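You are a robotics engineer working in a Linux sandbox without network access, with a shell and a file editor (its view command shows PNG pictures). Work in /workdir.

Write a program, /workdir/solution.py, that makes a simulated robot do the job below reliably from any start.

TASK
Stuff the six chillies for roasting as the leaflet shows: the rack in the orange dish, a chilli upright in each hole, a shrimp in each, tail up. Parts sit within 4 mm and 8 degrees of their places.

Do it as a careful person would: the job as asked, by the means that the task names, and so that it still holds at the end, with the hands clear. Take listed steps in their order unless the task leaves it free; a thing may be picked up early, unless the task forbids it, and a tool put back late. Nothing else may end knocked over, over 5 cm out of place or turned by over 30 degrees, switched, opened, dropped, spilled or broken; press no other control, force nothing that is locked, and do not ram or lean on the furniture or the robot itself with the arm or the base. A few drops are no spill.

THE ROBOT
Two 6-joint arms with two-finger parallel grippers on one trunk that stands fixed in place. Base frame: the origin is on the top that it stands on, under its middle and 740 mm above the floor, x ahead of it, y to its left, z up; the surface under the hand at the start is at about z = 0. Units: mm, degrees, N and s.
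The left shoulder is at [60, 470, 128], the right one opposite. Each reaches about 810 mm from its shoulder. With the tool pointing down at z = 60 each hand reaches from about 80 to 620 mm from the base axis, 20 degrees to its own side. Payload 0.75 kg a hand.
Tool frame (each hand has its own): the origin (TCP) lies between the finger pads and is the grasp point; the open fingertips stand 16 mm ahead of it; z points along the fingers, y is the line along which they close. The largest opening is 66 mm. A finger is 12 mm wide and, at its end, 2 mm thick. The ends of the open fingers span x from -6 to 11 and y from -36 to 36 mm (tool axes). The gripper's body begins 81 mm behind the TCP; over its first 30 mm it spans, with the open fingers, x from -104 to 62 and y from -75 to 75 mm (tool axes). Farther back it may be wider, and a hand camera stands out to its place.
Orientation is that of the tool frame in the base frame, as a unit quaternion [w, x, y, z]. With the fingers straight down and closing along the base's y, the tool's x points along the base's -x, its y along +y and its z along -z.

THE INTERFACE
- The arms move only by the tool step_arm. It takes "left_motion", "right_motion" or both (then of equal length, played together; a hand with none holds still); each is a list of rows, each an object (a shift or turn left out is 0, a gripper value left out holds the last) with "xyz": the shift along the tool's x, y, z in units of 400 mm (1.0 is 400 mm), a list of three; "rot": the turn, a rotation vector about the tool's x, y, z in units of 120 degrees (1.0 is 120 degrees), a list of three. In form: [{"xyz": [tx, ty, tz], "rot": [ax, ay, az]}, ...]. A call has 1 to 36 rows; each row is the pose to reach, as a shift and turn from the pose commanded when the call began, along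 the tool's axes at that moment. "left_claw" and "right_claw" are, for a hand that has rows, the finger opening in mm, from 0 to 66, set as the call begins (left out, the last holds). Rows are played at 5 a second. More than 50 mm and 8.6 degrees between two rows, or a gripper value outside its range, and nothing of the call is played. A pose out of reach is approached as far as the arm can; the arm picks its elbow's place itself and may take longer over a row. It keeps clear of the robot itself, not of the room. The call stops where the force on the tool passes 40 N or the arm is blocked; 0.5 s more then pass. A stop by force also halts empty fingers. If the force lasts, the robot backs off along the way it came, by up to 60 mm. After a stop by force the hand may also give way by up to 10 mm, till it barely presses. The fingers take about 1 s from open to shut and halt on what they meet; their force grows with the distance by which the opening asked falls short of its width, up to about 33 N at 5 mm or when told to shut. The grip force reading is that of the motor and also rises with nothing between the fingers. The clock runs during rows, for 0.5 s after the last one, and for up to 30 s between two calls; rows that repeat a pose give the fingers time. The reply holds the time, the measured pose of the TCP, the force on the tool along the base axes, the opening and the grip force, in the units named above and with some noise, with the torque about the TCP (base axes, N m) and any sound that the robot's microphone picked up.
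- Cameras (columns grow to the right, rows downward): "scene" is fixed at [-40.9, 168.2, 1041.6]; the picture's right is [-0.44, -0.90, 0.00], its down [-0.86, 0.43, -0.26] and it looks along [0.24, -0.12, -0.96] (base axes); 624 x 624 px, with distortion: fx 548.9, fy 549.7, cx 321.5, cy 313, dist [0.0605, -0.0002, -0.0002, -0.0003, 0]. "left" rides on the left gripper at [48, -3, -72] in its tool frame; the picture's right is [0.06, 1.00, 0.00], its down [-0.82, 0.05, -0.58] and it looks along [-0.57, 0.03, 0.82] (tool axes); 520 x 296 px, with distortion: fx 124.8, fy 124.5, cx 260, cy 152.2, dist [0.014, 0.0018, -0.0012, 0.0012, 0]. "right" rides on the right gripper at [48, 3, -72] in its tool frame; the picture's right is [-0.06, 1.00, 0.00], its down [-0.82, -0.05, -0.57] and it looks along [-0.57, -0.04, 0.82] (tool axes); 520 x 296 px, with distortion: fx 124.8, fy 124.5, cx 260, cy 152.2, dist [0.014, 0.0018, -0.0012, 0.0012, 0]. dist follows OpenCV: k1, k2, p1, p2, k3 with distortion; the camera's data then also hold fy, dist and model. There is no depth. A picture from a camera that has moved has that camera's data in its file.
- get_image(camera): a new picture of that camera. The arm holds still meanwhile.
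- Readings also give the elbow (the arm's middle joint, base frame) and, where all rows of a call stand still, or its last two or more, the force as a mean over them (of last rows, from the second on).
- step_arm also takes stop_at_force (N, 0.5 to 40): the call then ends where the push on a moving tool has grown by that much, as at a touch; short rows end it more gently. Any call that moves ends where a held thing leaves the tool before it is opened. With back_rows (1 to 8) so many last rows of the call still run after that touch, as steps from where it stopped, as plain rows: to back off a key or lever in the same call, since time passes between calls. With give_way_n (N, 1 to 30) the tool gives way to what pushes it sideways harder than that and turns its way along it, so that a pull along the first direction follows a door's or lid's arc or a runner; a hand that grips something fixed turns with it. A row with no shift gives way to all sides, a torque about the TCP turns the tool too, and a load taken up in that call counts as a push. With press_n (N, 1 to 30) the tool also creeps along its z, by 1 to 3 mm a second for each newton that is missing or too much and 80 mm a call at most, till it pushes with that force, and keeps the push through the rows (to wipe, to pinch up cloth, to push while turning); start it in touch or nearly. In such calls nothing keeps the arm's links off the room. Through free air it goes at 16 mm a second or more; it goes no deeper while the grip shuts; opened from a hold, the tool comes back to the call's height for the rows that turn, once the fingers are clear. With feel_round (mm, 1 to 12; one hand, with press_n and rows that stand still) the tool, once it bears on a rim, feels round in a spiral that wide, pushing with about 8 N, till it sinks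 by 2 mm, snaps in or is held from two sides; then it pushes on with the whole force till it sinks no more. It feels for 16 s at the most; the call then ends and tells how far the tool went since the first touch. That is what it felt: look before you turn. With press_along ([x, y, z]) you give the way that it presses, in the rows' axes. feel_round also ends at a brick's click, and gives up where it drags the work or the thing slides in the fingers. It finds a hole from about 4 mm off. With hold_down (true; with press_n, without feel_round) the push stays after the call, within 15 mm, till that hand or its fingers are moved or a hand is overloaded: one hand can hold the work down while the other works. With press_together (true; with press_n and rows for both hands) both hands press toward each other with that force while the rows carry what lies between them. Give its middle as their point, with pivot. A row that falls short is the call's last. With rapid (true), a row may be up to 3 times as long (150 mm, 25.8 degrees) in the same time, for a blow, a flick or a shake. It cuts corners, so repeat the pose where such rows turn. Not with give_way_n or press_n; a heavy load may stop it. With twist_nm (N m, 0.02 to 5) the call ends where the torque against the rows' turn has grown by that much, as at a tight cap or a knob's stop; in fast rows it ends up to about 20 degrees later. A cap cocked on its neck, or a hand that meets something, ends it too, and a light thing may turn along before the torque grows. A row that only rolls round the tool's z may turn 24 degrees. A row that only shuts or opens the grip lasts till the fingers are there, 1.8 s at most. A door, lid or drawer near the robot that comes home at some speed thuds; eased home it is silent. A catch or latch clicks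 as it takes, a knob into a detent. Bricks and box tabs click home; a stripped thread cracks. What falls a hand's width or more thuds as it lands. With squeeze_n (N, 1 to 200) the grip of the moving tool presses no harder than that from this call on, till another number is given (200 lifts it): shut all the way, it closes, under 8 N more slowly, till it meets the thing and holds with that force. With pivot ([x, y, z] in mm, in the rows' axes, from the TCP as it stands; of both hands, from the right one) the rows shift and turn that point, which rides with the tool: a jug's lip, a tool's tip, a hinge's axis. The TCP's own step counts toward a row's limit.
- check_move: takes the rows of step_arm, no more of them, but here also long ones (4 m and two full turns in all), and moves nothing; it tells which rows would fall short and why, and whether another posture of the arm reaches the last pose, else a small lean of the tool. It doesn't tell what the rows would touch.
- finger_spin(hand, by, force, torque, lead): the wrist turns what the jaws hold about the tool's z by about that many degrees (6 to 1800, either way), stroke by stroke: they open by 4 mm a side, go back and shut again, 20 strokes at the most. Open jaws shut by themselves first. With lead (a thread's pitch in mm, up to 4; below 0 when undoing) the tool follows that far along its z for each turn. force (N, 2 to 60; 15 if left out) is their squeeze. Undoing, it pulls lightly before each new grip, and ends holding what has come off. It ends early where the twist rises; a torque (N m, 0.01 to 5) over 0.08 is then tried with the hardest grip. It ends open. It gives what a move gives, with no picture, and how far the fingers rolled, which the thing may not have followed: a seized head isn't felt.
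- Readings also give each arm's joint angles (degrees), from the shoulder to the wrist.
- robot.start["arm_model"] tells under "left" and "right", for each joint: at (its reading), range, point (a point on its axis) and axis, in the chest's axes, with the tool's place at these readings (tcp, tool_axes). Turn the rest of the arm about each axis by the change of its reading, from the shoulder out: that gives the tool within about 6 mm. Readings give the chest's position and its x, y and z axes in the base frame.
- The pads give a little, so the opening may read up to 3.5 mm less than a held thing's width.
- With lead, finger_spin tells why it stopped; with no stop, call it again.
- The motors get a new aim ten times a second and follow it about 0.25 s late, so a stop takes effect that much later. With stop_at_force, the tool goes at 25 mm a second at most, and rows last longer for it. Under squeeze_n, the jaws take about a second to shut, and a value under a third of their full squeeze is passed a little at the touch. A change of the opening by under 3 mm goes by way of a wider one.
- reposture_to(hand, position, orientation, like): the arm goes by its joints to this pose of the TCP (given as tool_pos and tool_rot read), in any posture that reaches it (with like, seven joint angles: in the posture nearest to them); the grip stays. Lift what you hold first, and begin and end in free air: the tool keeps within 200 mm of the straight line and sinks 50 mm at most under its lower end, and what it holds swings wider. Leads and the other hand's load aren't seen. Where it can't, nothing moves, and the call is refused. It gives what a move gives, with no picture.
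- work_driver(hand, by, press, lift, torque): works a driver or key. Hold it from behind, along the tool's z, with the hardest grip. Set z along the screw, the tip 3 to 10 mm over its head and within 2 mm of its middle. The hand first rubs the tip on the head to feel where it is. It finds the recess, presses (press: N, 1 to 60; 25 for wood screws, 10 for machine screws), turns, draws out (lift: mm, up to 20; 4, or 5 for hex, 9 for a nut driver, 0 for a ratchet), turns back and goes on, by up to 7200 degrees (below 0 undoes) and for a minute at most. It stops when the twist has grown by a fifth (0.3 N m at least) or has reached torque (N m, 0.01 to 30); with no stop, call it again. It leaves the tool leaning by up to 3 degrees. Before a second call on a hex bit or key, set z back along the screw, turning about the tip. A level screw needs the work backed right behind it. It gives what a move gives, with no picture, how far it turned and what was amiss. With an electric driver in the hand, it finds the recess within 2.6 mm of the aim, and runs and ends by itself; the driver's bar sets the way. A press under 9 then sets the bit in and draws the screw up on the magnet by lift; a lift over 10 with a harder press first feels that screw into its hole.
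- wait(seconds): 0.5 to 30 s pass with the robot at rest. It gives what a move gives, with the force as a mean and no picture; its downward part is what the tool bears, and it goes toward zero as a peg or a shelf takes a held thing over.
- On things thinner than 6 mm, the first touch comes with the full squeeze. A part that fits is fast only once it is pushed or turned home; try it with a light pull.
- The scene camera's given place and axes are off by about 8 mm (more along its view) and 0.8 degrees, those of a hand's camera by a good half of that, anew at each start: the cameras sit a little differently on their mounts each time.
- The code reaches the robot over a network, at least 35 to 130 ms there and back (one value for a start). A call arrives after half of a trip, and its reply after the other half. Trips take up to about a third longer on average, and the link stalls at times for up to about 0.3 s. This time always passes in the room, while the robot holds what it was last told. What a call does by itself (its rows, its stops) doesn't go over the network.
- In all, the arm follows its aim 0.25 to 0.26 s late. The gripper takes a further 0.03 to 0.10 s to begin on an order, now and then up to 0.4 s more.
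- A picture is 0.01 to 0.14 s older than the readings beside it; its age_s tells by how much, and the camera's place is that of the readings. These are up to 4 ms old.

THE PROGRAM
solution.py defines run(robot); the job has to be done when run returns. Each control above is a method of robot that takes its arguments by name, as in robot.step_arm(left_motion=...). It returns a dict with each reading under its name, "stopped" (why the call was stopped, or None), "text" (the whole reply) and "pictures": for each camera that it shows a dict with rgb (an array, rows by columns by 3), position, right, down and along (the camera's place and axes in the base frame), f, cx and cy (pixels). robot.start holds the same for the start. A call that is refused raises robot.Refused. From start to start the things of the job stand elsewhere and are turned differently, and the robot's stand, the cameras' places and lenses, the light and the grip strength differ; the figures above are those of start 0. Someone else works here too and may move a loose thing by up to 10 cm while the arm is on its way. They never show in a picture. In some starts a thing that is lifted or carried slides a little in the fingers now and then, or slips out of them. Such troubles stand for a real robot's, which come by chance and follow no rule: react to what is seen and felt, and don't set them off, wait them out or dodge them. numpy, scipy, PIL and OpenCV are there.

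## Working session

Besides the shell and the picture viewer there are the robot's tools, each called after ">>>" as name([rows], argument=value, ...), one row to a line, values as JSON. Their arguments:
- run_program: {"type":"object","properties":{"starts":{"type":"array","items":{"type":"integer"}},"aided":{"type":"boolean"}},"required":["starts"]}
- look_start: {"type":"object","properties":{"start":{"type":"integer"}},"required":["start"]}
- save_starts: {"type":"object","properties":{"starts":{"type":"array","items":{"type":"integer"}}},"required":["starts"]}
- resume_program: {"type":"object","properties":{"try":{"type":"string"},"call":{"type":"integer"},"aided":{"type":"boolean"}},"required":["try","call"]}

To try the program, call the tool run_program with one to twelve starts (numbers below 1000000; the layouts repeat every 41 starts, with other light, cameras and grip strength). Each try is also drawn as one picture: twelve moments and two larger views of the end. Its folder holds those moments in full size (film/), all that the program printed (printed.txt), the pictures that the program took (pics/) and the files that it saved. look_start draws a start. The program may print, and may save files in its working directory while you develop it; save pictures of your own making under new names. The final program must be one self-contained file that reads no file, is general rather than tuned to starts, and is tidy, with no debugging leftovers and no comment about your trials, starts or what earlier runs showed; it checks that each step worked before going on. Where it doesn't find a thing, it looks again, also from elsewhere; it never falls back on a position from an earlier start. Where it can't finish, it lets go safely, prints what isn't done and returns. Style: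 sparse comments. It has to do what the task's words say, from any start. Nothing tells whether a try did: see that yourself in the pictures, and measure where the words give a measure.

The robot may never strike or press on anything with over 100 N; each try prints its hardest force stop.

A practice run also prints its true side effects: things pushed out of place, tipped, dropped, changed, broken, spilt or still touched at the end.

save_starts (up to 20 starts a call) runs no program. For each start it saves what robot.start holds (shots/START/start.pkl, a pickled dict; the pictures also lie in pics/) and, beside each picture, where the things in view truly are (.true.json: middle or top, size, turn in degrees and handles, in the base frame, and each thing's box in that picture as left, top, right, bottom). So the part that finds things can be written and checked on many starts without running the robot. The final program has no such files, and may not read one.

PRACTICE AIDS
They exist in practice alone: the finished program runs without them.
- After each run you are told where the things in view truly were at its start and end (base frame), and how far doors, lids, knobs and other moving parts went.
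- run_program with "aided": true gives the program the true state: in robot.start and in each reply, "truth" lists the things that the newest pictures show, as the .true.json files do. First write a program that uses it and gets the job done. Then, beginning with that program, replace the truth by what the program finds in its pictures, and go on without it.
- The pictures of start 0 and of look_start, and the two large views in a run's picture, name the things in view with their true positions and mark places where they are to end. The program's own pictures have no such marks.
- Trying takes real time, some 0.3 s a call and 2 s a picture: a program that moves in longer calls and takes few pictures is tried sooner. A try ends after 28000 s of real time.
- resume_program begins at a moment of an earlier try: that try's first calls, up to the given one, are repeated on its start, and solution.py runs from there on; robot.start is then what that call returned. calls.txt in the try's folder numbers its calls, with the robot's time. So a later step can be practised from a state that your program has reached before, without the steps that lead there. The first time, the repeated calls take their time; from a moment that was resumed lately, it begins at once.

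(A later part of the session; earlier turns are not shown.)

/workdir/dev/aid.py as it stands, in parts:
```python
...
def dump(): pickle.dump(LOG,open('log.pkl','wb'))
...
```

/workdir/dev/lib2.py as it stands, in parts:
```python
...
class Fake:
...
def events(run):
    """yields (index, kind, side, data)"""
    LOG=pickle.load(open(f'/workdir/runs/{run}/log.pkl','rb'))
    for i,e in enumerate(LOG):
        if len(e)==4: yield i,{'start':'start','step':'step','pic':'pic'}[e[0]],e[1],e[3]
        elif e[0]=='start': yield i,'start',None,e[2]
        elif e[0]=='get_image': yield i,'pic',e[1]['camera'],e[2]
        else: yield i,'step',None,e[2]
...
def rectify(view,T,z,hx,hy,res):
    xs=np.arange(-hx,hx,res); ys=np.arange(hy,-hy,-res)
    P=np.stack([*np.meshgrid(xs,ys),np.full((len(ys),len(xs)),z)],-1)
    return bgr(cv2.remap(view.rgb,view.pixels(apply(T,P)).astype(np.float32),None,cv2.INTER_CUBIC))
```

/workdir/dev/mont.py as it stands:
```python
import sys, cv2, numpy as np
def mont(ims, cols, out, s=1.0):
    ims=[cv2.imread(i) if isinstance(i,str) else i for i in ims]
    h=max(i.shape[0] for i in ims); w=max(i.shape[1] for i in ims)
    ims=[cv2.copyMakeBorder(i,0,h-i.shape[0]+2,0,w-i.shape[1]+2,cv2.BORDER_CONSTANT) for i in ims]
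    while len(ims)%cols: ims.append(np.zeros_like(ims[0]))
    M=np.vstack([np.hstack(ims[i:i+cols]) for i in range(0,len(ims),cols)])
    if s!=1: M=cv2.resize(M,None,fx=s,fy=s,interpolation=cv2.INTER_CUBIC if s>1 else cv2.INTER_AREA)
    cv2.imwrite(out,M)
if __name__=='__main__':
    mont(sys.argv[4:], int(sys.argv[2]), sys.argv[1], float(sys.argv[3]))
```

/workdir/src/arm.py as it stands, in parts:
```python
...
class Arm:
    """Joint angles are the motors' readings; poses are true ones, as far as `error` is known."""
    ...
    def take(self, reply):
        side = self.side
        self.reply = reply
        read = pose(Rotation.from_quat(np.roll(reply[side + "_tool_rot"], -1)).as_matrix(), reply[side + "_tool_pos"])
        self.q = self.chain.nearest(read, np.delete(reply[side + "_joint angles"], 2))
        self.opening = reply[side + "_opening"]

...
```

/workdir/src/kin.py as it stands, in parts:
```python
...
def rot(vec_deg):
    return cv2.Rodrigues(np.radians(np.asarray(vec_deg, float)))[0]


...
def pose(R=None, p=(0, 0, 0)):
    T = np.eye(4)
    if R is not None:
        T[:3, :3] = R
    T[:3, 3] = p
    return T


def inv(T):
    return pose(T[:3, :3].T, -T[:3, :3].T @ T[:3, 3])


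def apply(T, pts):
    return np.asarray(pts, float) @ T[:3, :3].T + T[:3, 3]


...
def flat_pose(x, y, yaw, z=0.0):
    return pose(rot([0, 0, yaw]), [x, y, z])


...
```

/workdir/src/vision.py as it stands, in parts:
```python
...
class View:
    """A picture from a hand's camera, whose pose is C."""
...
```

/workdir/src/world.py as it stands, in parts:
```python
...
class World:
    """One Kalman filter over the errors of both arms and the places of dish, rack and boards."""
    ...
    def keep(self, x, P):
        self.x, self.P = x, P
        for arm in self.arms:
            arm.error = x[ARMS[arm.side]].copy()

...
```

```bash
cd /workdir; cat > dev/t.py <<'EOF'
exec(open('/workdir/dev/lib2.py').read())
run=sorted(os.listdir('runs'))[-1]; ims=[]
for i,kind,side,d in events(run):
    if kind=='start':
        A={s:Arm(Fake(d),s) for s in('left','right')}; W=World(list(A.values())); W.keep(*pickle.load(open('dev/cal.pkl','rb'))['005_start38'])
    elif kind=='step':
        for a in A.values(): a.take(d)
    else:
        v=View(A[side],d['pictures'][side]); face=flat_pose(571,123,-1)@pose(rot([0,20,0]),[-96,0,0]); c=apply(inv(face),v.C[:3,3])
        T=face@pose(np.array([[0,0,-1],[-1,0,0],[0,1,0.]]),[0,c[1],60]); ims.append(rectify(v,T,0,62,58,0.25))
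mont(ims,3,'v/a.png'); pickle.dump(ims,open('dev/leaf.pkl','wb'))
EOF
python3 dev/t.py
```

```text
(no output)
```

View /workdir/v/a.png

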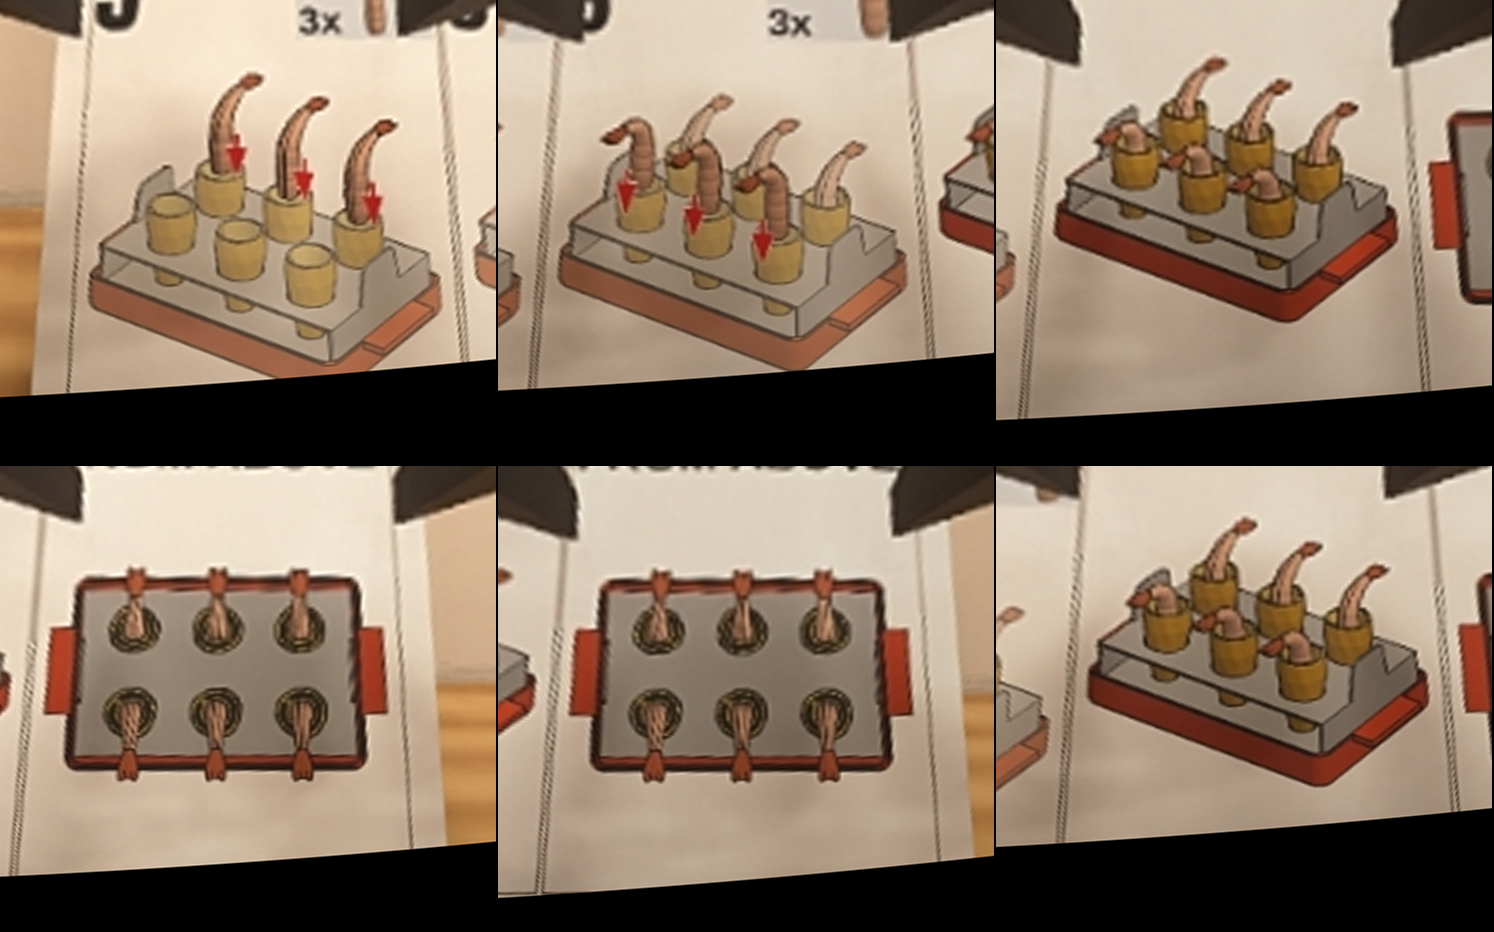

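```bash
cd /workdir; ls; ls src dev runs; wc -l src/*.py dev/*.py; cat dev/build.sh
```

```text
__pycache__
dev
pics
runs
shots
solution.py
src
start0
v
dev:
005_start0.pkl
005_start3.pkl
005_start38.pkl
005_start9.pkl
aid.py
ba.py
ba2.pkl
ba2.py
ba2_state.pkl
brief.py
build.sh
cal.pkl
e1.py
e2.py
e3.py
e4.py
e5.py
e6.py
e7.py
errG.pkl
errfit.py
errmodel.py
explore_base.py
finger.pkl
fingerfit.py
fric.py
leaf.pkl
lib.py
lib2.py
mock.py
mont.py
t.py

runs:
003_start12
004_start12
005_start0
005_start3
005_start38
005_start9
006_start0
006_start3
007_start0
008_start38
009_start38
010_start38

src:
arm.py
kin.py
plan.py
room.py
vision.py
world.py
  182 src/arm.py
  161 src/kin.py
   53 src/plan.py
   57 src/room.py
  158 src/vision.py
  182 src/world.py
   55 dev/aid.py
   72 dev/ba.py
   76 dev/ba2.py
   12 dev/brief.py
   33 dev/e1.py
   40 dev/e2.py
   33 dev/e3.py
   25 dev/e4.py
   53 dev/e5.py
   42 dev/e6.py
   13 dev/e7.py
   29 dev/errfit.py
   36 dev/errmodel.py
   49 dev/explore_base.py
   70 dev/fingerfit.py
   11 dev/fric.py
   33 dev/lib.py
   27 dev/lib2.py
   18 dev/mock.py
   11 dev/mont.py
   11 dev/t.py
 1542 total
#!/bin/bash
cd /workdir; cat src/kin.py src/arm.py src/room.py src/vision.py src/world.py src/plan.py dev/aid.py "$@" > solution.py; python3 -m py_compile solution.py
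```

```bash
cd /workdir; cat src/kin.py src/arm.py
```

```text
from functools import cached_property

import cv2
import numpy as np
from scipy import ndimage
from scipy.optimize import least_squares
from scipy.spatial.transform import Rotation

UP = np.array([0.0, 0.0, 1.0])


# ---------------------------------------------------------------- geometry

def unit(v):
    v = np.asarray(v, float)
    return v / np.linalg.norm(v, axis=-1, keepdims=True)


def rot(vec_deg):
    return cv2.Rodrigues(np.radians(np.asarray(vec_deg, float)))[0]


def rotvec(R):
    return Rotation.from_matrix(R).as_rotvec(degrees=True)


def pose(R=None, p=(0, 0, 0)):
    T = np.eye(4)
    if R is not None:
        T[:3, :3] = R
    T[:3, 3] = p
    return T


def inv(T):
    return pose(T[:3, :3].T, -T[:3, :3].T @ T[:3, 3])


def apply(T, pts):
    return np.asarray(pts, float) @ T[:3, :3].T + T[:3, 3]


def shifted(T, d):
    return pose(T[:3, :3], T[:3, 3] + d)


def heading(deg):
    return np.array([np.cos(np.radians(deg)), np.sin(np.radians(deg)), 0.0])


def bearing(v):
    return float(np.degrees(np.arctan2(v[1], v[0])))


def wrap(deg, period=360.0):
    return (deg + period / 2) % period - period / 2


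def angle(a, b):
    return float(np.degrees(np.arccos(np.clip(unit(a) @ unit(b), -1, 1))))


def flat_pose(x, y, yaw, z=0.0):
    return pose(rot([0, 0, yaw]), [x, y, z])


def tool_axes(head, lean):
    """Fingers down, the tool's x along `head`, the fingers swung toward it by `lean`."""
    return rot([0, 0, head]) @ rot([0, -lean, 0]) @ np.diag([1.0, -1.0, -1.0])


def blend(A, B, s):
    turn = rotvec(A[:3, :3].T @ B[:3, :3])
    return pose(A[:3, :3] @ rot(turn * s), A[:3, 3] + (B[:3, 3] - A[:3, 3]) * s)


def gap(A, B):
    return np.linalg.norm(A[:3, 3] - B[:3, 3]), np.linalg.norm(rotvec(A[:3, :3].T @ B[:3, :3]))


# -------------------------------------------------------------- kinematics

UPPER, FORE, HAND, KINK = 305.9, 300.0, 199.7, 11.31
LIMITS = np.array([[-175, 175], [-104, 70], [2, 178], [-175, 175], [-105, 126], [-175, 175]], float)
FLANGE = np.array([[0, 0, 1], [0, 1, 0], [-1, 0, 0]], float)


class Chain:
    def __init__(self, side):
        s = 1.0 if side == "left" else -1.0
        self.shoulder = np.array([60.0, 470.0 * s, 128.0])
        self.signs = np.array([-s, 1, 1, -s, 1, -s])

    def frames(self, q):
        a = np.asarray(q, float) * self.signs
        R1 = rot([0, 0, a[0]])
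        elbow = self.shoulder + R1 @ rot([0, a[1] + KINK, 0]) @ [0, 0, UPPER]
        R3 = R1 @ rot([0, a[1] + a[2] - 90, 0])
        wrist = elbow + R3[:, 0] * FORE
        R6 = R3 @ rot([a[3], 0, 0]) @ rot([0, a[4], 0]) @ rot([a[5], 0, 0])
        return elbow, wrist, pose(R6 @ FLANGE, wrist + R6[:, 0] * HAND)

    def forward(self, q):
        return self.frames(q)[2]

    def axes(self, q):
        """Each joint's axis and a point on it."""
        a = np.asarray(q, float) * self.signs
        elbow, wrist, T = self.frames(q)
        R1 = rot([0, 0, a[0]])
        R4 = R1 @ rot([0, a[1] + a[2] - 90, 0]) @ rot([a[3], 0, 0])
        ways = np.array([UP, R1[:, 1], R1[:, 1], R4[:, 0], R4[:, 1], T[:3, 2]]) * self.signs[:, None]
        return ways, np.array([self.shoulder, self.shoulder, elbow, wrist, wrist, wrist])

    def weight(self, q):
        """The torque of the arm's own weight on each joint, in N m."""
        ways, points = self.axes(q)
        elbow, wrist, T = self.frames(q)
        places = np.array([(self.shoulder + elbow) / 2, (elbow + wrist) / 2, wrist, apply(T, [-10, 0, -115])])
        carried = np.array([0.8, 0.35, 0.45, 0.75]) * (np.arange(6)[:, None] <= [1, 2, 2, 5])
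        lever = np.einsum("jm,jmk->jk", carried, places[None] - points[:, None])
        return (lever[:, 0] * ways[:, 1] - lever[:, 1] * ways[:, 0]) * 0.0098

    def solutions(self, T, margin=4.0):
        w = T[:3, 3] - T[:3, 2] * HAND - self.shoulder
        d = np.linalg.norm(w)
        if not 120 < d < UPPER + FORE - 8:
            return []
        bend = np.degrees(np.arccos((d * d - UPPER ** 2 - FORE ** 2) / (2 * UPPER * FORE)))
        inner = np.degrees(np.arccos((d * d + UPPER ** 2 - FORE ** 2) / (2 * d * UPPER)))
        a = [bearing(w), angle(w, UP) - inner - KINK, bend + KINK]
        M = (rot([0, 0, a[0]]) @ rot([0, a[1] + a[2] - 90, 0])).T @ T[:3, :3] @ FLANGE.T
        pitch = np.degrees(np.arccos(np.clip(M[0, 0], -1, 1)))
        r1 = np.degrees(np.arctan2(M[1, 0], -M[2, 0]))
        r2 = np.degrees(np.arctan2(M[0, 1], M[0, 2]))
        both = [a + [r1, pitch, r2], a + [wrap(r1 + 180), -pitch, wrap(r2 + 180)]]
        both = [np.array(q) * self.signs for q in both]
        return [q for q in both if np.all(q > LIMITS[:, 0] + margin) and np.all(q < LIMITS[:, 1] - margin)]

    def nearest(self, T, q):
        """The joint angles near q that give this pose."""
        q = np.array(q, float)
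        for _ in range(3):
            ways, points = self.axes(q)
            now = self.forward(q)
            J = np.vstack([np.radians(np.cross(ways, now[:3, 3] - points)).T, 3 * ways.T])
            miss = np.r_[T[:3, 3] - now[:3, 3], 3 * rotvec(T[:3, :3] @ now[:3, :3].T)]
            q += np.linalg.solve(J.T @ J + 0.01 * np.eye(6), J.T @ miss)
        return q

    def solve(self, T):
        w = T[:3, 3] - T[:3, 2] * HAND - self.shoulder
        d = np.linalg.norm(w)
        if not 120 < d < UPPER + FORE - 8:
            return None
        bend = np.degrees(np.arccos((d * d - UPPER ** 2 - FORE ** 2) / (2 * UPPER * FORE)))
        inner = np.degrees(np.arccos((d * d + UPPER ** 2 - FORE ** 2) / (2 * d * UPPER)))
        a = [bearing(w), np.degrees(np.arccos(w[2] / d)) - inner - KINK, bend + KINK]
        M = (rot([0, 0, a[0]]) @ rot([0, a[1] + a[2] - 90, 0])).T @ T[:3, :3] @ FLANGE.T
        wrist = np.degrees([np.arctan2(M[1, 0], -M[2, 0]), np.arccos(np.clip(M[0, 0], -1, 1)), np.arctan2(M[0, 1], M[0, 2])])
        return np.r_[a, wrist] * self.signs if wrist[1] > 8 else None


# -------------------------------------------------------------------- arms

ROW_MM, ROW_DEG = 42.0, 7.5


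class Lag:
    """How far each joint rests from its command: sag and friction, learnt on the way."""

    def __init__(self):
        self.gain = np.array([[0, 0, 0.15, 0], [0, -0.13, 0.25, 0.08], [0, -0.13, 0.22, 0.07],
                              [0, -0.7, 0.15, 0], [0, -0.5, 0.18, 0], [0, 0, 0.22, 0]], float)
        spread = np.array([[0.2, 0, 0.08, 0], [0.3, 0.05, 0.15, 0.03], [0.3, 0.05, 0.15, 0.03],
                           [0.3, 0.4, 0.08, 0], [0.3, 0.4, 0.08, 0], [0.3, 0, 0.1, 0]])
        self.cov = np.array([np.diag(s ** 2) for s in spread])

    @staticmethod
    def terms(load, way):
        return np.stack([np.ones(6), load, way, way * np.abs(load)], 1)

    def predict(self, load, way):
        return (self.terms(load, way) * self.gain).sum(1)

    def learn(self, load, way, seen, moved):
        f = self.terms(load, way)
        self.cov[:, 0, 0] += 0.04 ** 2
        stuck = (seen - self.predict(load, way)) * way > 0
        for j in np.flatnonzero(moved | stuck):
            k = self.cov[j] @ f[j] / (f[j] @ self.cov[j] @ f[j] + 0.15 ** 2)
            self.gain[j] += k * np.clip(seen[j] - f[j] @ self.gain[j], -0.8, 0.8)
            self.cov[j] -= np.outer(k, f[j] @ self.cov[j])


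MOUNTS = {"left": pose(rot([-28.08, -26.41, 83.61]), [47.5, -2.85, -71.05]),
          "right": pose(rot([-26.85, -28.52, 90.22]), [47.45, 2.75, -71.75])}

# What the readings don't know: joint zeros, the foot's place and tilt, flex, the camera's seat.
ZEROS, FOOT, TILT, FLEX, SEAT = slice(0, 6), slice(6, 9), slice(9, 11), slice(11, 15), slice(15, 21)
ERROR_SPREAD = np.array([1.5, 1, 1, 4, 1.5, 3.5, 3, 3, 1.2, 0.4, 0.4, 0.04, 0.06, 0.35, 0.35, 0.3, 0.3, 0.3, 3, 3, 6])


def twist(x):
    return pose(rot(x[:3]), x[3:6])


def turn_columns(C, ways, points):
    """The camera's motion, in its own axes, per degree of turn about these lines."""
    return np.vstack([(ways @ C[:3, :3]).T, np.radians(np.cross(ways, C[:3, 3] - points) @ C[:3, :3]).T])


def shift_columns(C):
    return np.vstack([np.zeros((3, 3)), C[:3, :3].T])


class Arm:
    """Joint angles are the motors' readings; poses are true ones, as far as `error` is known."""

    def __init__(self, robot, side):
        self.robot, self.side, self.chain = robot, side, Chain(side)
        self.error = np.zeros(21)
        self.lag = Lag()
        self.take(robot.start)
        self.forget_command()
        self.held = None

    def take(self, reply):
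        side = self.side
        self.reply = reply
        read = pose(Rotation.from_quat(np.roll(reply[side + "_tool_rot"], -1)).as_matrix(), reply[side + "_tool_pos"])
        self.q = self.chain.nearest(read, np.delete(reply[side + "_joint angles"], 2))
        self.opening = reply[side + "_opening"]

    def forget_command(self):
        self.way = np.zeros(6)
        self.command = self.chain.forward(self.q + self.lag.predict(self.chain.weight(self.q), self.way))

    def foot(self, error):
        R, ground = rot(np.r_[error[TILT], 0]), self.chain.shoulder * [1, 1, 0]
        return pose(R, ground + error[FOOT] - R @ ground)

    def bent(self, q, error):
        return q + error[ZEROS] + np.r_[0, error[FLEX], 0] * self.chain.weight(q)

    def tool(self, q, error=None):
        error = self.error if error is None else error
        return self.foot(error) @ self.chain.forward(self.bent(q, error))

    @property
    def T(self):
        return self.tool(self.q)

    @property
    def mount(self):
        return MOUNTS[self.side] @ twist(self.error[SEAT])

    def camera(self, q, error):
        """The camera's pose, and how it moves with each entry of `error`."""
        C = self.tool(q, error) @ MOUNTS[self.side] @ twist(error[SEAT])
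        F = self.foot(error)
        ways, points = self.chain.axes(self.bent(q, error))
        joints = turn_columns(C, ways @ F[:3, :3].T, apply(F, points))
        tilt = turn_columns(C, np.eye(3)[:2], self.chain.shoulder * [1, 1, 0])
        return C, np.hstack([joints, shift_columns(C), tilt, (joints * self.chain.weight(q))[:, 1:5], np.eye(6)])

    def solve(self, T, margin=6.0):
        """Readings that give this pose, with the wrist bent the usual way; None if there are none."""
        q = self.chain.solve(inv(self.foot(self.error)) @ T)
        if q is None:
            return None
        q = 2 * q - self.bent(q, self.error)
        return q if np.all(q > LIMITS[:, 0] + margin) and np.all(q < LIMITS[:, 1] - margin) else None

    def play(self, poses, **options):
        rows = []
        for P in poses:
            D = inv(self.command) @ P
            rows.append({"xyz": (D[:3, 3] / 400).tolist(), "rot": (rotvec(D[:3, :3]) / 120).tolist()})
        self.take(self.robot.step_arm(**{self.side + "_motion": rows}, **options))
        self.command = poses[-1]
        if self.reply["stopped"]:
            self.forget_command()
        return not self.reply["stopped"]

    def follow(self, path, free=True, rest=1, **options):
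        """Go through these joint angles, leading each joint by its lag. False if the arm was stopped."""
        begin, last, way = self.q, self.q, self.way
        before, poses = self.chain.nearest(self.command, self.q), []
        for q in path:
            going = np.abs(q - last) > 0.06
            way, last = np.where(going, np.sign(q - last), way), np.where(going, q, last)
            aim = q + self.lag.predict(self.chain.weight(q), way)
            if len(path) == 1 and np.abs(q - begin).max() < 2:
                onward = np.where(way == self.way, before + 1.2 * (q - begin), aim)
                aim = np.where(going, onward, before)
            poses += self.rows_between(before, aim, poses[-1] if poses else self.command)
            before = aim
        poses += poses[-1:] * rest
        for i in range(0, len(poses), 36):
            if not self.play(poses[i:i + 36], **options):
                return False
        self.way = way
        if free:
            self.lag.learn(self.chain.weight(self.q), way, before - self.q, (self.q - begin) * way > 0.1)
        return True

    def rows_between(self, a, b, start):
        n = max(1, int(np.ceil(np.abs(b - a).max() / 9)))
        while True:
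            poses = [self.chain.forward(a + (b - a) * (i + 1) / n) for i in range(n)]
            worst = np.max([np.divide(gap(A, B), (ROW_MM, ROW_DEG)) for A, B in zip([start] + poses, poses)])
            if worst <= 1:
                return poses
            n = max(n + 1, int(n * worst))

    def line(self, T, step=15.0, start=None):
        """Joint angles along a straight line to T; None if a part of it is out of reach."""
        start = self.T if start is None else start
        mm, deg = gap(start, T)
        n = int(max(1, np.ceil(mm / step), np.ceil(deg / 6)))
        path = [self.solve(blend(start, T, (i + 1) / n), 1.0) for i in range(n)]
        return None if any(q is None for q in path) else path

    def settle(self, T, within=1.5, tries=3, free=True):
        """Close in on a pose. Small misses are made up by the outer joints, which stick least."""
        for _ in range(tries):
            now = self.T
            mm, deg = gap(now, T)
            if mm < within and deg < 1.5:
                break
            ways, points = self.chain.axes(self.q)
            J = np.vstack([np.radians(np.cross(ways, now[:3, 3] - points)).T, ways.T])
            miss = np.r_[T[:3, 3] - now[:3, 3], rotvec(T[:3, :3] @ now[:3, :3].T)]
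            J = J * ([1, 1, 1, 1, 1, 1] if mm > 4 or deg > 1.5 else [0, 0, 1, 1, 1, 1])
            if not self.follow([self.q + np.linalg.solve(J.T @ J + 0.05 * np.eye(6), J.T @ miss)], free):
                break
        return gap(self.T, T)[0]

    def grip(self, opening, squeeze=None, rows=4):
        options = {} if squeeze is None else {"squeeze_n": squeeze}
        self.play([self.command] * rows, **{self.side + "_claw": opening}, **options)
        return self.opening
```

```bash
cd /workdir; cat src/room.py src/vision.py src/world.py
```

```text
# --------------------------------------------------------------- clearance

def finger_points(opening):
    back = np.array([0, 6, 12, 19, 26, 34, 42, 52, 62, 74, 86, 97.0])
    lo, hi = -0.7 - 0.37 * back, 9.5 + 0.2 * back
    inner, outer = 0.1 * back, 1.5 + 0.41 * back
    ring = [np.c_[lo + (hi - lo) * u, opening / 2 + y, 16 - back] for u in (0, 0.5, 1) for y in (inner, outer)]
    one = np.vstack(ring)
    return np.vstack([one, one * [1, -1, 1]])


HAND_BALLS = np.array(
    [[x, y, -97, 17] for x in (-20, 12) for y in (-50, -25, 0, 25, 50)]
    + [[x, y, z, 15] for x, z in ((-92, -108), (-72, -100), (-80, -122), (-48, -112)) for y in (-10, 10)]
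    + [[48, 0, -72, 17], [40, 0, -92, 15], [0, 0, -130, 38], [0, 0, -165, 35], [0, 0, -200, 42]], float)


def hand_balls(opening):
    fingers = finger_points(opening)
    return np.vstack([np.c_[fingers, np.zeros(len(fingers))], HAND_BALLS])


def arm_balls(arm, q, balls):
    elbow, wrist, T = arm.chain.frames(q + arm.error[ZEROS])
    F = arm.foot(arm.error)
    T = F @ T
    fore = wrist + (elbow - wrist) * np.linspace(0.15, 1, 6)[:, None]
    return np.vstack([np.c_[apply(T, balls[:, :3]), balls[:, 3]], np.c_[fore, np.full(6, 42.0)]])


class Room:
    """Boxes and round-ended rods to keep away from."""

    def __init__(self):
        self.boxes, self.rods = [], []

    def box(self, T, low, high):
        low, high = np.asarray(low, float), np.asarray(high, float)
        self.boxes.append((inv(T), (low + high) / 2, (high - low) / 2))

    def rod(self, a, b, radius_a, radius_b=None):
        self.rods.append((np.asarray(a, float), np.asarray(b, float), radius_a, radius_b or radius_a))

    def distance(self, pts):
        d = pts[:, 2].copy()
        for Ti, middle, half in self.boxes:
            e = np.abs(apply(Ti, pts) - middle) - half
            d = np.minimum(d, np.linalg.norm(np.maximum(e, 0), axis=1) + np.minimum(e.max(axis=1), 0))
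        for a, b, ra, rb in self.rods:
            u = np.clip((pts - a) @ (b - a) / ((b - a) @ (b - a)), 0, 1)
            d = np.minimum(d, np.linalg.norm(pts - a - u[:, None] * (b - a), axis=1) - ra - (rb - ra) * u)
        return d

    def clearance(self, balls):
        return float((self.distance(balls[:, :3]) - balls[:, 3]).min())


# ---------------------------------------------------------------- pictures

def sample(image, px):
    flat = np.asarray(px, np.float32).reshape(-1, 2)
    grid = np.zeros((len(flat) // 512 + 1, 512, 2), np.float32)
    grid.reshape(-1, 2)[:len(flat)] = flat
    out = cv2.remap(image, grid, None, cv2.INTER_LINEAR, borderMode=cv2.BORDER_REPLICATE)
    return out.reshape((-1,) + image.shape[2:])[:len(flat)].reshape(np.shape(px)[:-1] + image.shape[2:])


def ramp(value, low, high):
    return np.clip((value - low) / (high - low), 0, 1)


def find_edges(image, px, normal, reach):
    """Offset along each normal of the clearest edge nearby, and its contrast. In a grey image, only rises count."""
    s = np.arange(-reach - 1.5, reach + 1.51, 0.5)
    side = normal[:, ::-1] * [1, -1]
    line = px[:, None] + s[None, :, None] * normal[:, None]
    profile = sum(sample(image, line + k * side[:, None]) for k in (-1, 0, 1)) / 3
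    step = profile[:, 4:] - profile[:, :-4]
    if image.ndim == 2:
        g = np.maximum(step, 0)
    else:
        g = np.linalg.norm(step, axis=2) / (60 + profile.mean(axis=(1, 2)))[:, None]
    s = s[3:-3]
    before, here, after = g[:, :-2], g[:, 1:-1], g[:, 2:]
    score = np.sqrt(here) * ((here >= before) & (here > after)) * np.exp(-0.5 * (s / reach) ** 2)
    rows, k = np.arange(len(px)), score.argmax(axis=1)
    a, b, c = before[rows, k], here[rows, k], after[rows, k]
    offset = s[k] + 0.25 * np.clip((c - a) / np.maximum(2 * b - a - c, 1e-6), -1, 1)
    return offset, b * (score[rows, k] > 0)


def best_of_draws(score, cov, rounds=6, draws=300):
    """Cross-entropy search for the highest score, round zero."""
    rng = np.random.default_rng(0)
    values, vectors = np.linalg.eigh(cov)
    root = vectors * np.sqrt(np.maximum(values, 0))
    mean, spread = np.zeros(len(cov)), np.eye(len(cov))
    for k in range(rounds):
        Z = mean + rng.standard_normal((draws * (1 if k else 3), len(cov))) @ np.linalg.cholesky(spread).T
        Z[0] = mean
        elite = Z[np.argsort(0.15 * (Z * Z).sum(1) - score(Z @ root.T))[:draws // 12]]
        mean, spread = elite.mean(0), 1.2 * np.cov(elite.T) + 0.002 * np.eye(len(cov))
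    return root @ elite[0]


def untwisted(pts, twists):
    """Camera-frame points as they are seen after each of these camera motions."""
    return (pts[None] - twists[:, None, 3:]) @ Rotation.from_rotvec(twists[:, :3], degrees=True).as_matrix()


class View:
    """A picture from a hand's camera, whose pose is C."""

    def __init__(self, arm, pic):
        self.arm, self.opening = arm, arm.opening
        self.rgb = np.asarray(pic["rgb"], np.float32)
        self.soft = cv2.GaussianBlur(self.rgb, (0, 0), 0.6)
        self.size = np.array(self.rgb.shape[1::-1])
        self.focal = np.array([pic["f"], pic.get("fy", pic["f"])], float)
        self.centre = np.array([pic["cx"], pic["cy"]], float)
        self.dist = np.asarray(pic.get("dist", np.zeros(5)), float)
        axes = Rotation.from_matrix(np.array([pic["right"], pic["down"], pic["along"]], float).T).as_matrix()
        self.q = arm.chain.nearest(pose(axes, pic["position"]) @ inv(MOUNTS[arm.side]), arm.q)
        self.C = arm.camera(self.q, arm.error)[0]
        self.mask_fingers()

    def project(self, pts):
        z = np.maximum(pts[..., 2], 0.3 * np.hypot(pts[..., 0], pts[..., 1]) + 1e-6)
        x, y = pts[..., 0] / z, pts[..., 1] / z
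        k1, k2, p1, p2, k3 = self.dist
        r2 = x * x + y * y
        k = 1 + r2 * (k1 + r2 * (k2 + r2 * k3))
        u = x * k + 2 * p1 * x * y + p2 * (r2 + 2 * x * x)
        v = y * k + p1 * (r2 + 2 * y * y) + 2 * p2 * x * y
        return np.stack([u, v], -1) * self.focal + self.centre

    def pixels(self, pts):
        return self.project(apply(inv(self.C), pts))

    def clear(self, px, margin=3):
        inside = np.all((px >= margin) & (px <= self.size - 1 - margin), axis=-1)
        return inside & (sample(self.fingers, px) < 0.5)

    def mask_fingers(self):
        mask, to_camera = np.zeros(self.rgb.shape[:2], np.float32), inv(self.arm.mount)
        for s in (1, -1):
            corners = np.array([[-22.8, 6.1, -44], [-0.7, 0, 16], [9.5, 0, 16], [19.5, 22, -34]])
            back, b, a, d = self.project(apply(to_camera, (corners + [0, self.opening / 2, 0]) * [1, s, 1]))
            outline = [b, a, d, d + [s * 400, 0], [d[0] + s * 400, 400], b + 3 * (back - b)]
            cv2.fillPoly(mask, [np.round(outline).astype(np.int32)], 1)
        mask[255:] = 1
        self.fingers = cv2.dilate(mask, np.ones((5, 5)))

    def trace(self, edges, to_camera):
        """Edge points in the camera's frame, their pixels, and the edges' normals in the picture."""
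        pts = apply(to_camera, edges[:, 0])
        px = self.project(pts)
        along = unit(self.project(pts + 0.5 * edges[:, 1] @ to_camera[:3, :3].T) - px + 1e-9)
        return pts, px, along[:, ::-1] * [1, -1]

    def slopes(self, pts, normal):
        """Pixels along each normal per unit of the camera's motion."""
        n = normal * self.focal / pts[:, 2:]
        a = np.c_[n, -(n * pts[:, :2]).sum(1) / pts[:, 2]]
        return np.c_[np.radians(np.cross(a, pts)), -a]

    @cached_property
    def gradients(self):
        blurred = cv2.GaussianBlur(self.rgb, (0, 0), 1.2)
        scale = 8 * (60 + blurred.mean(axis=2, keepdims=True))
        gx, gy = cv2.Sobel(blurred, -1, 1, 0) / scale, cv2.Sobel(blurred, -1, 0, 1) / scale
        return np.dstack([(gx * gx).sum(2), 2 * (gx * gy).sum(2), (gy * gy).sum(2)]) * (1 - self.fingers[..., None])

    def edge_strength(self, px, normal):
        terms = np.stack([normal[..., 0] ** 2, normal[..., 0] * normal[..., 1], normal[..., 1] ** 2], -1)
        strength = np.sqrt(np.maximum((sample(self.gradients, px) * terms).sum(-1), 0))
        return np.minimum(strength / 0.07, 1) * np.all((px >= 0) & (px < self.size), axis=-1)

    @cached_property
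    def colours(self):
        """Redness, yellowness and brightness, as logarithms, against those of the wooden top."""
        r, g, b = np.log(self.soft + 8).transpose(2, 0, 1)
        tones = np.dstack([r - g, g - b, g])
        some = tones[::3, ::3][self.fingers[::3, ::3] == 0]
        wood = some[(np.abs(some[:, 0] - 0.35) < 0.2) & (some[:, 1] > 0.42) & (some[:, 1] < 1.0) & (some[:, 2] > 4)]
        return tones - (np.median(wood, axis=0) if len(wood) > 100 else np.float32([0.34, 0.55, 4.9]))


def segment(a, b, spacing=6.0):
    a, b = np.asarray(a, float), np.asarray(b, float)
    n = max(2, int(np.linalg.norm(b - a) / spacing))
    pts = a + (b - a) * ((np.arange(n) + 0.5) / n)[:, None]
    return np.stack([pts, np.tile(unit(b - a), (n, 1))], 1)


def circle(centre, radius, n=18):
    a = 2 * np.pi * (np.arange(n) + 0.5) / n
    c, s = np.cos(a), np.sin(a)
    return np.stack([np.asarray(centre, float) + radius * np.c_[c, s, 0 * a], np.c_[-s, c, 0 * a]], 1)


def rectangle(half_x, half_y, z, corner, skip=0.0, spacing=6.0):
    """Anticlockwise, without the corners and without the middles of the short sides."""
    x, y = half_x - corner, half_y - corner
    half = np.vstack([segment([half_x, -y, z], [half_x, -skip, z], spacing), segment([half_x, skip, z], [half_x, y, z], spacing),
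                      segment([x, half_y, z], [-x, half_y, z], spacing)])
    return np.vstack([half, half * [-1, -1, 1]])


def finger_edges(opening):
    tip, heel, back, outer = np.array([[9.5, 0, 16], [-0.7, 0, 16], [-22.8, 6.1, -44], [17.4, 17.8, -24]]) + [0, opening / 2, 0]
    one = np.vstack([segment(tip, heel, 1.7)[1:-1], segment(heel, back, 2.7)[1:-1], segment(outer, tip, 2.3)[1:-1]])
    return np.vstack([one, one * [[1, -1, 1], [-1, 1, -1]]])


# ------------------------------------------------------------------- world

DECK, BOARD = 42.1, 8.0
HOLES = np.array([[x, y, DECK] for y in (29.0, -29.0) for x in (-57.0, 0.0, 57.0)])
EDGES = {"dish": rectangle(95.8, 63.9, 26.3, 10, skip=33),
         "rack": np.vstack([rectangle(93, 58.1, DECK, 4, skip=27)] + [circle(hole, 15.35) for hole in HOLES]),
         "chilli board": rectangle(125, 120, BOARD, 10, spacing=8),
         "shrimp board": rectangle(125, 120.1, BOARD, 12, spacing=8)}
FAR_SIDES_ONLY = ("dish", "chilli board")
SPOTS = {name: slice(42 + 3 * k, 45 + 3 * k) for k, name in enumerate(EDGES)}
ARMS = {"left": slice(0, 21), "right": slice(21, 42)}
JITTER = slice(54, 60)


class World:
    """One Kalman filter over the errors of both arms and the places of dish, rack and boards."""

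    def __init__(self, arms):
        self.arms = arms
        self.x = np.zeros(60)
        self.P = np.diag(np.r_[ERROR_SPREAD, ERROR_SPREAD, np.ones(18)] ** 2)
        self.height = dict.fromkeys(EDGES, 0.0)
        self.known = set()

    def spot(self, name, x=None):
        return flat_pose(*(self.x if x is None else x)[SPOTS[name]], self.height[name])

    def keep(self, x, P):
        self.x, self.P = x, P
        for arm in self.arms:
            arm.error = x[ARMS[arm.side]].copy()

    def loosen(self, name, mm, deg):
        self.P[SPOTS[name], SPOTS[name]] += np.diag([mm, mm, deg]) ** 2

    def camera(self, view, x):
        C, own = view.arm.camera(view.q, x[ARMS[view.arm.side]])
        J = np.zeros((6, len(x)))
        J[:, ARMS[view.arm.side]], J[:, JITTER] = own, np.eye(6)
        return C @ twist(x[JITTER]), J

    def relative(self, name, C, J, x):
        """How the camera moves against a thing, for each entry of the state."""
        J = J.copy()
        J[:, SPOTS[name]] = -np.c_[shift_columns(C)[:, :2], turn_columns(C, UP[None], self.spot(name, x)[:3, 3])]
        return J

    @staticmethod
    def solve(x0, P, x, J, miss, weight):
        """One step of the iterated update."""
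        H = J.T @ (J * weight[:, None])
        after = np.linalg.solve(np.eye(len(x)) + P @ H, P)
        return x0 + after @ (J.T @ (weight * miss) + H @ (x - x0)), (after + after.T) / 2

    def seat_camera(self, view):
        """Find how the camera sits on the hand, from the outline of the fingers."""
        arm, edges = view.arm, finger_edges(view.opening)
        seat = np.arange(len(self.x))[ARMS[arm.side]][SEAT]
        x, P = self.x.copy(), self.P
        grey = view.soft.mean(axis=2)
        if P[seat[-1], seat[-1]] > 4:
            bright = cv2.GaussianBlur(np.sqrt(np.minimum(view.soft.max(axis=2), 140)), (0, 0), 1.5)
            pts, _, normal = view.trace(edges, inv(arm.mount))

            def score(twists):
                px = view.project(untwisted(pts, twists))
                return (sample(bright, px - 2 * normal) - sample(bright, px + 2 * normal)).sum(1)

            x[seat] += best_of_draws(score, 1.5 * P[np.ix_(seat, seat)], draws=200)
        for reach in (4, 3, 2, 2):
            pts, px, normal = view.trace(edges, inv(MOUNTS[arm.side] @ twist(x[seat])))
            offset, contrast = find_edges(grey, px, -normal, reach)
            J = np.zeros((len(px), len(x)))
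            J[:, seat] = view.slopes(pts, -normal)
            x, P = self.solve(self.x, self.P, x, J, offset, (contrast > 14) / (1 + (4 * offset / reach) ** 2) / 0.6 ** 2)
        found = np.mean((contrast > 14) & (np.abs(offset) < 0.6)) > 0.6
        if found:
            self.keep(x, P)
            view.C = arm.camera(view.q, arm.error)[0]
            view.mask_fingers()
        return found

    def in_sight(self, view, name, C, x, hidden):
        T, edges = self.spot(name, x), EDGES[name]
        pts, px, _ = view.trace(edges, inv(C) @ T)
        distance = np.linalg.norm(pts, axis=1)
        ok = view.clear(px, 4) & (pts[:, 2] > 0.4 * distance) & (C[2, 3] - T[2, 3] - edges[:, 0, 2] > 0.3 * distance)
        if name in FAR_SIDES_ONLY:
            ok &= ((apply(inv(T), C[:3, 3]) - edges[:, 0]) * np.cross(edges[:, 1], UP)).sum(1) < 0
        if hidden is not None and ok.any():
            ok[ok] = ~hidden(name, C[:3, 3], apply(T, edges[ok, 0]))
        return edges[ok]

    def match(self, view, names, x0, P0, hidden):
        """The state that lays these things' edges on the picture, and for each the edges in sight and those met."""
        x, P = x0.copy(), P0
        C, J = self.camera(view, x)
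        parts = {name: self.in_sight(view, name, C, x, hidden) for name in names}
        parts = {name: edges for name, edges in parts.items() if len(edges) >= 12}
        if not parts:
            return x, P, {}
        traces = {name: view.trace(edges, inv(C) @ self.spot(name, x)) for name, edges in parts.items()}
        links = {name: self.relative(name, C, J, x) for name in parts}
        rows = np.vstack([view.slopes(traces[name][0], traces[name][2]) @ links[name] for name in parts])
        doubt = np.sqrt(np.percentile(((rows @ P) * rows).sum(1), 80))
        if doubt > 1.5:
            values, vectors = np.linalg.eigh(P)
            root = vectors * np.sqrt(np.maximum(values, 0))
            basis = root @ np.linalg.svd(rows @ root, full_matrices=False)[2][:9].T

            def score(Z):
                return sum(view.edge_strength(view.project(untwisted(pts[::2], Z @ (links[name] @ basis).T)), normal[::2]).sum(1)
                           for name, (pts, _, normal) in traces.items())

            x = x + basis @ best_of_draws(score, 1.3 * np.eye(9))
        for reach in (4, 4, 3, 2, 2):
            C, J = self.camera(view, x)
            rows, misses, weights, tally = [], [], [], {}
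            for name, edges in parts.items():
                pts, px, normal = view.trace(edges, inv(C) @ self.spot(name, x))
                offset, contrast = find_edges(view.soft, px, normal, reach)
                clear = view.clear(px)
                good = clear & (contrast > 0.07)
                rows.append(view.slopes(pts, normal) @ self.relative(name, C, J, x))
                misses.append(offset)
                weights.append(good / (1 + (4 * offset / reach) ** 2))
                tally[name] = (int(clear.sum()), int((good & (np.abs(offset) < 0.8)).sum()))
            x, P = self.solve(x0, P0, x, np.vstack(rows), np.concatenate(misses), np.concatenate(weights))
        return x, P, tally

    def prior(self):
        x, P = self.x.copy(), self.P.copy()
        x[JITTER], P[JITTER], P[:, JITTER] = 0, 0, 0
        P[JITTER, JITTER] = np.diag([0.05, 0.05, 0.05, 0.3, 0.3, 0.3]) ** 2
        return x, P

    def absorb(self, view, hidden=None):
        """Learn from a picture. Gives the things that it confirms and those that are not where they were."""
        names, missing = sorted(self.known), []
        while True:
            x0, P0 = self.prior()
            x, P, tally = self.match(view, names, x0, P0, hidden)
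            share = {name: (met + 2) / (count + 4) for name, (count, met) in tally.items()}
            worst = min(share, key=share.get, default=None)
            if worst is None or share[worst] > 0.5:
                break
            names.remove(worst)
            if tally[worst][0] >= 30 and share[worst] < 0.4:
                missing.append(worst)
        if tally:
            own = ARMS[view.arm.side]
            P[own, own] += np.diag(np.r_[ERROR_SPREAD[:15] * 0.01, np.zeros(6)] ** 2)
            self.keep(x, P)
        view.C = self.camera(view, x)[0]
        return {name: met for name, (_, met) in tally.items()}, missing

    def admit(self, view, name, guesses, hidden=None):
        """Try these places for a thing and keep the one whose edges the picture bears out best."""
        spot, best = SPOTS[name], None
        for guess in guesses:
            x, P = self.prior()
            x[spot], P[spot], P[:, spot] = guess, 0, 0
            C, J = self.camera(view, x)
            pts, _, normal = view.trace(EDGES[name], inv(C) @ self.spot(name, x))
            rows = view.slopes(pts, normal) @ self.relative(name, C, J, x)
            link = np.eye(len(x))
            link[spot] = -np.linalg.lstsq(rows[:, spot], rows, rcond=None)[0]
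            link[spot, spot] = 0
            P = link @ P @ link.T
            P[spot, spot] += np.diag([5, 5, 3.0]) ** 2
            x, P, tally = self.match(view, [name], x, P, hidden)
            count, met = tally.get(name, (0, 0))
            firm = np.sqrt(np.diag(self.relative(name, C, J, x) @ P @ self.relative(name, C, J, x).T))
            if met >= 28 and met > 0.68 * count and (best is None or met * met / count > best[0]):
                best = (met * met / count, x, P)
        if best is not None:
            self.keep(*best[1:])
            self.known.add(name)
            view.C = self.camera(view, self.x)[0]
        return best is not None
```

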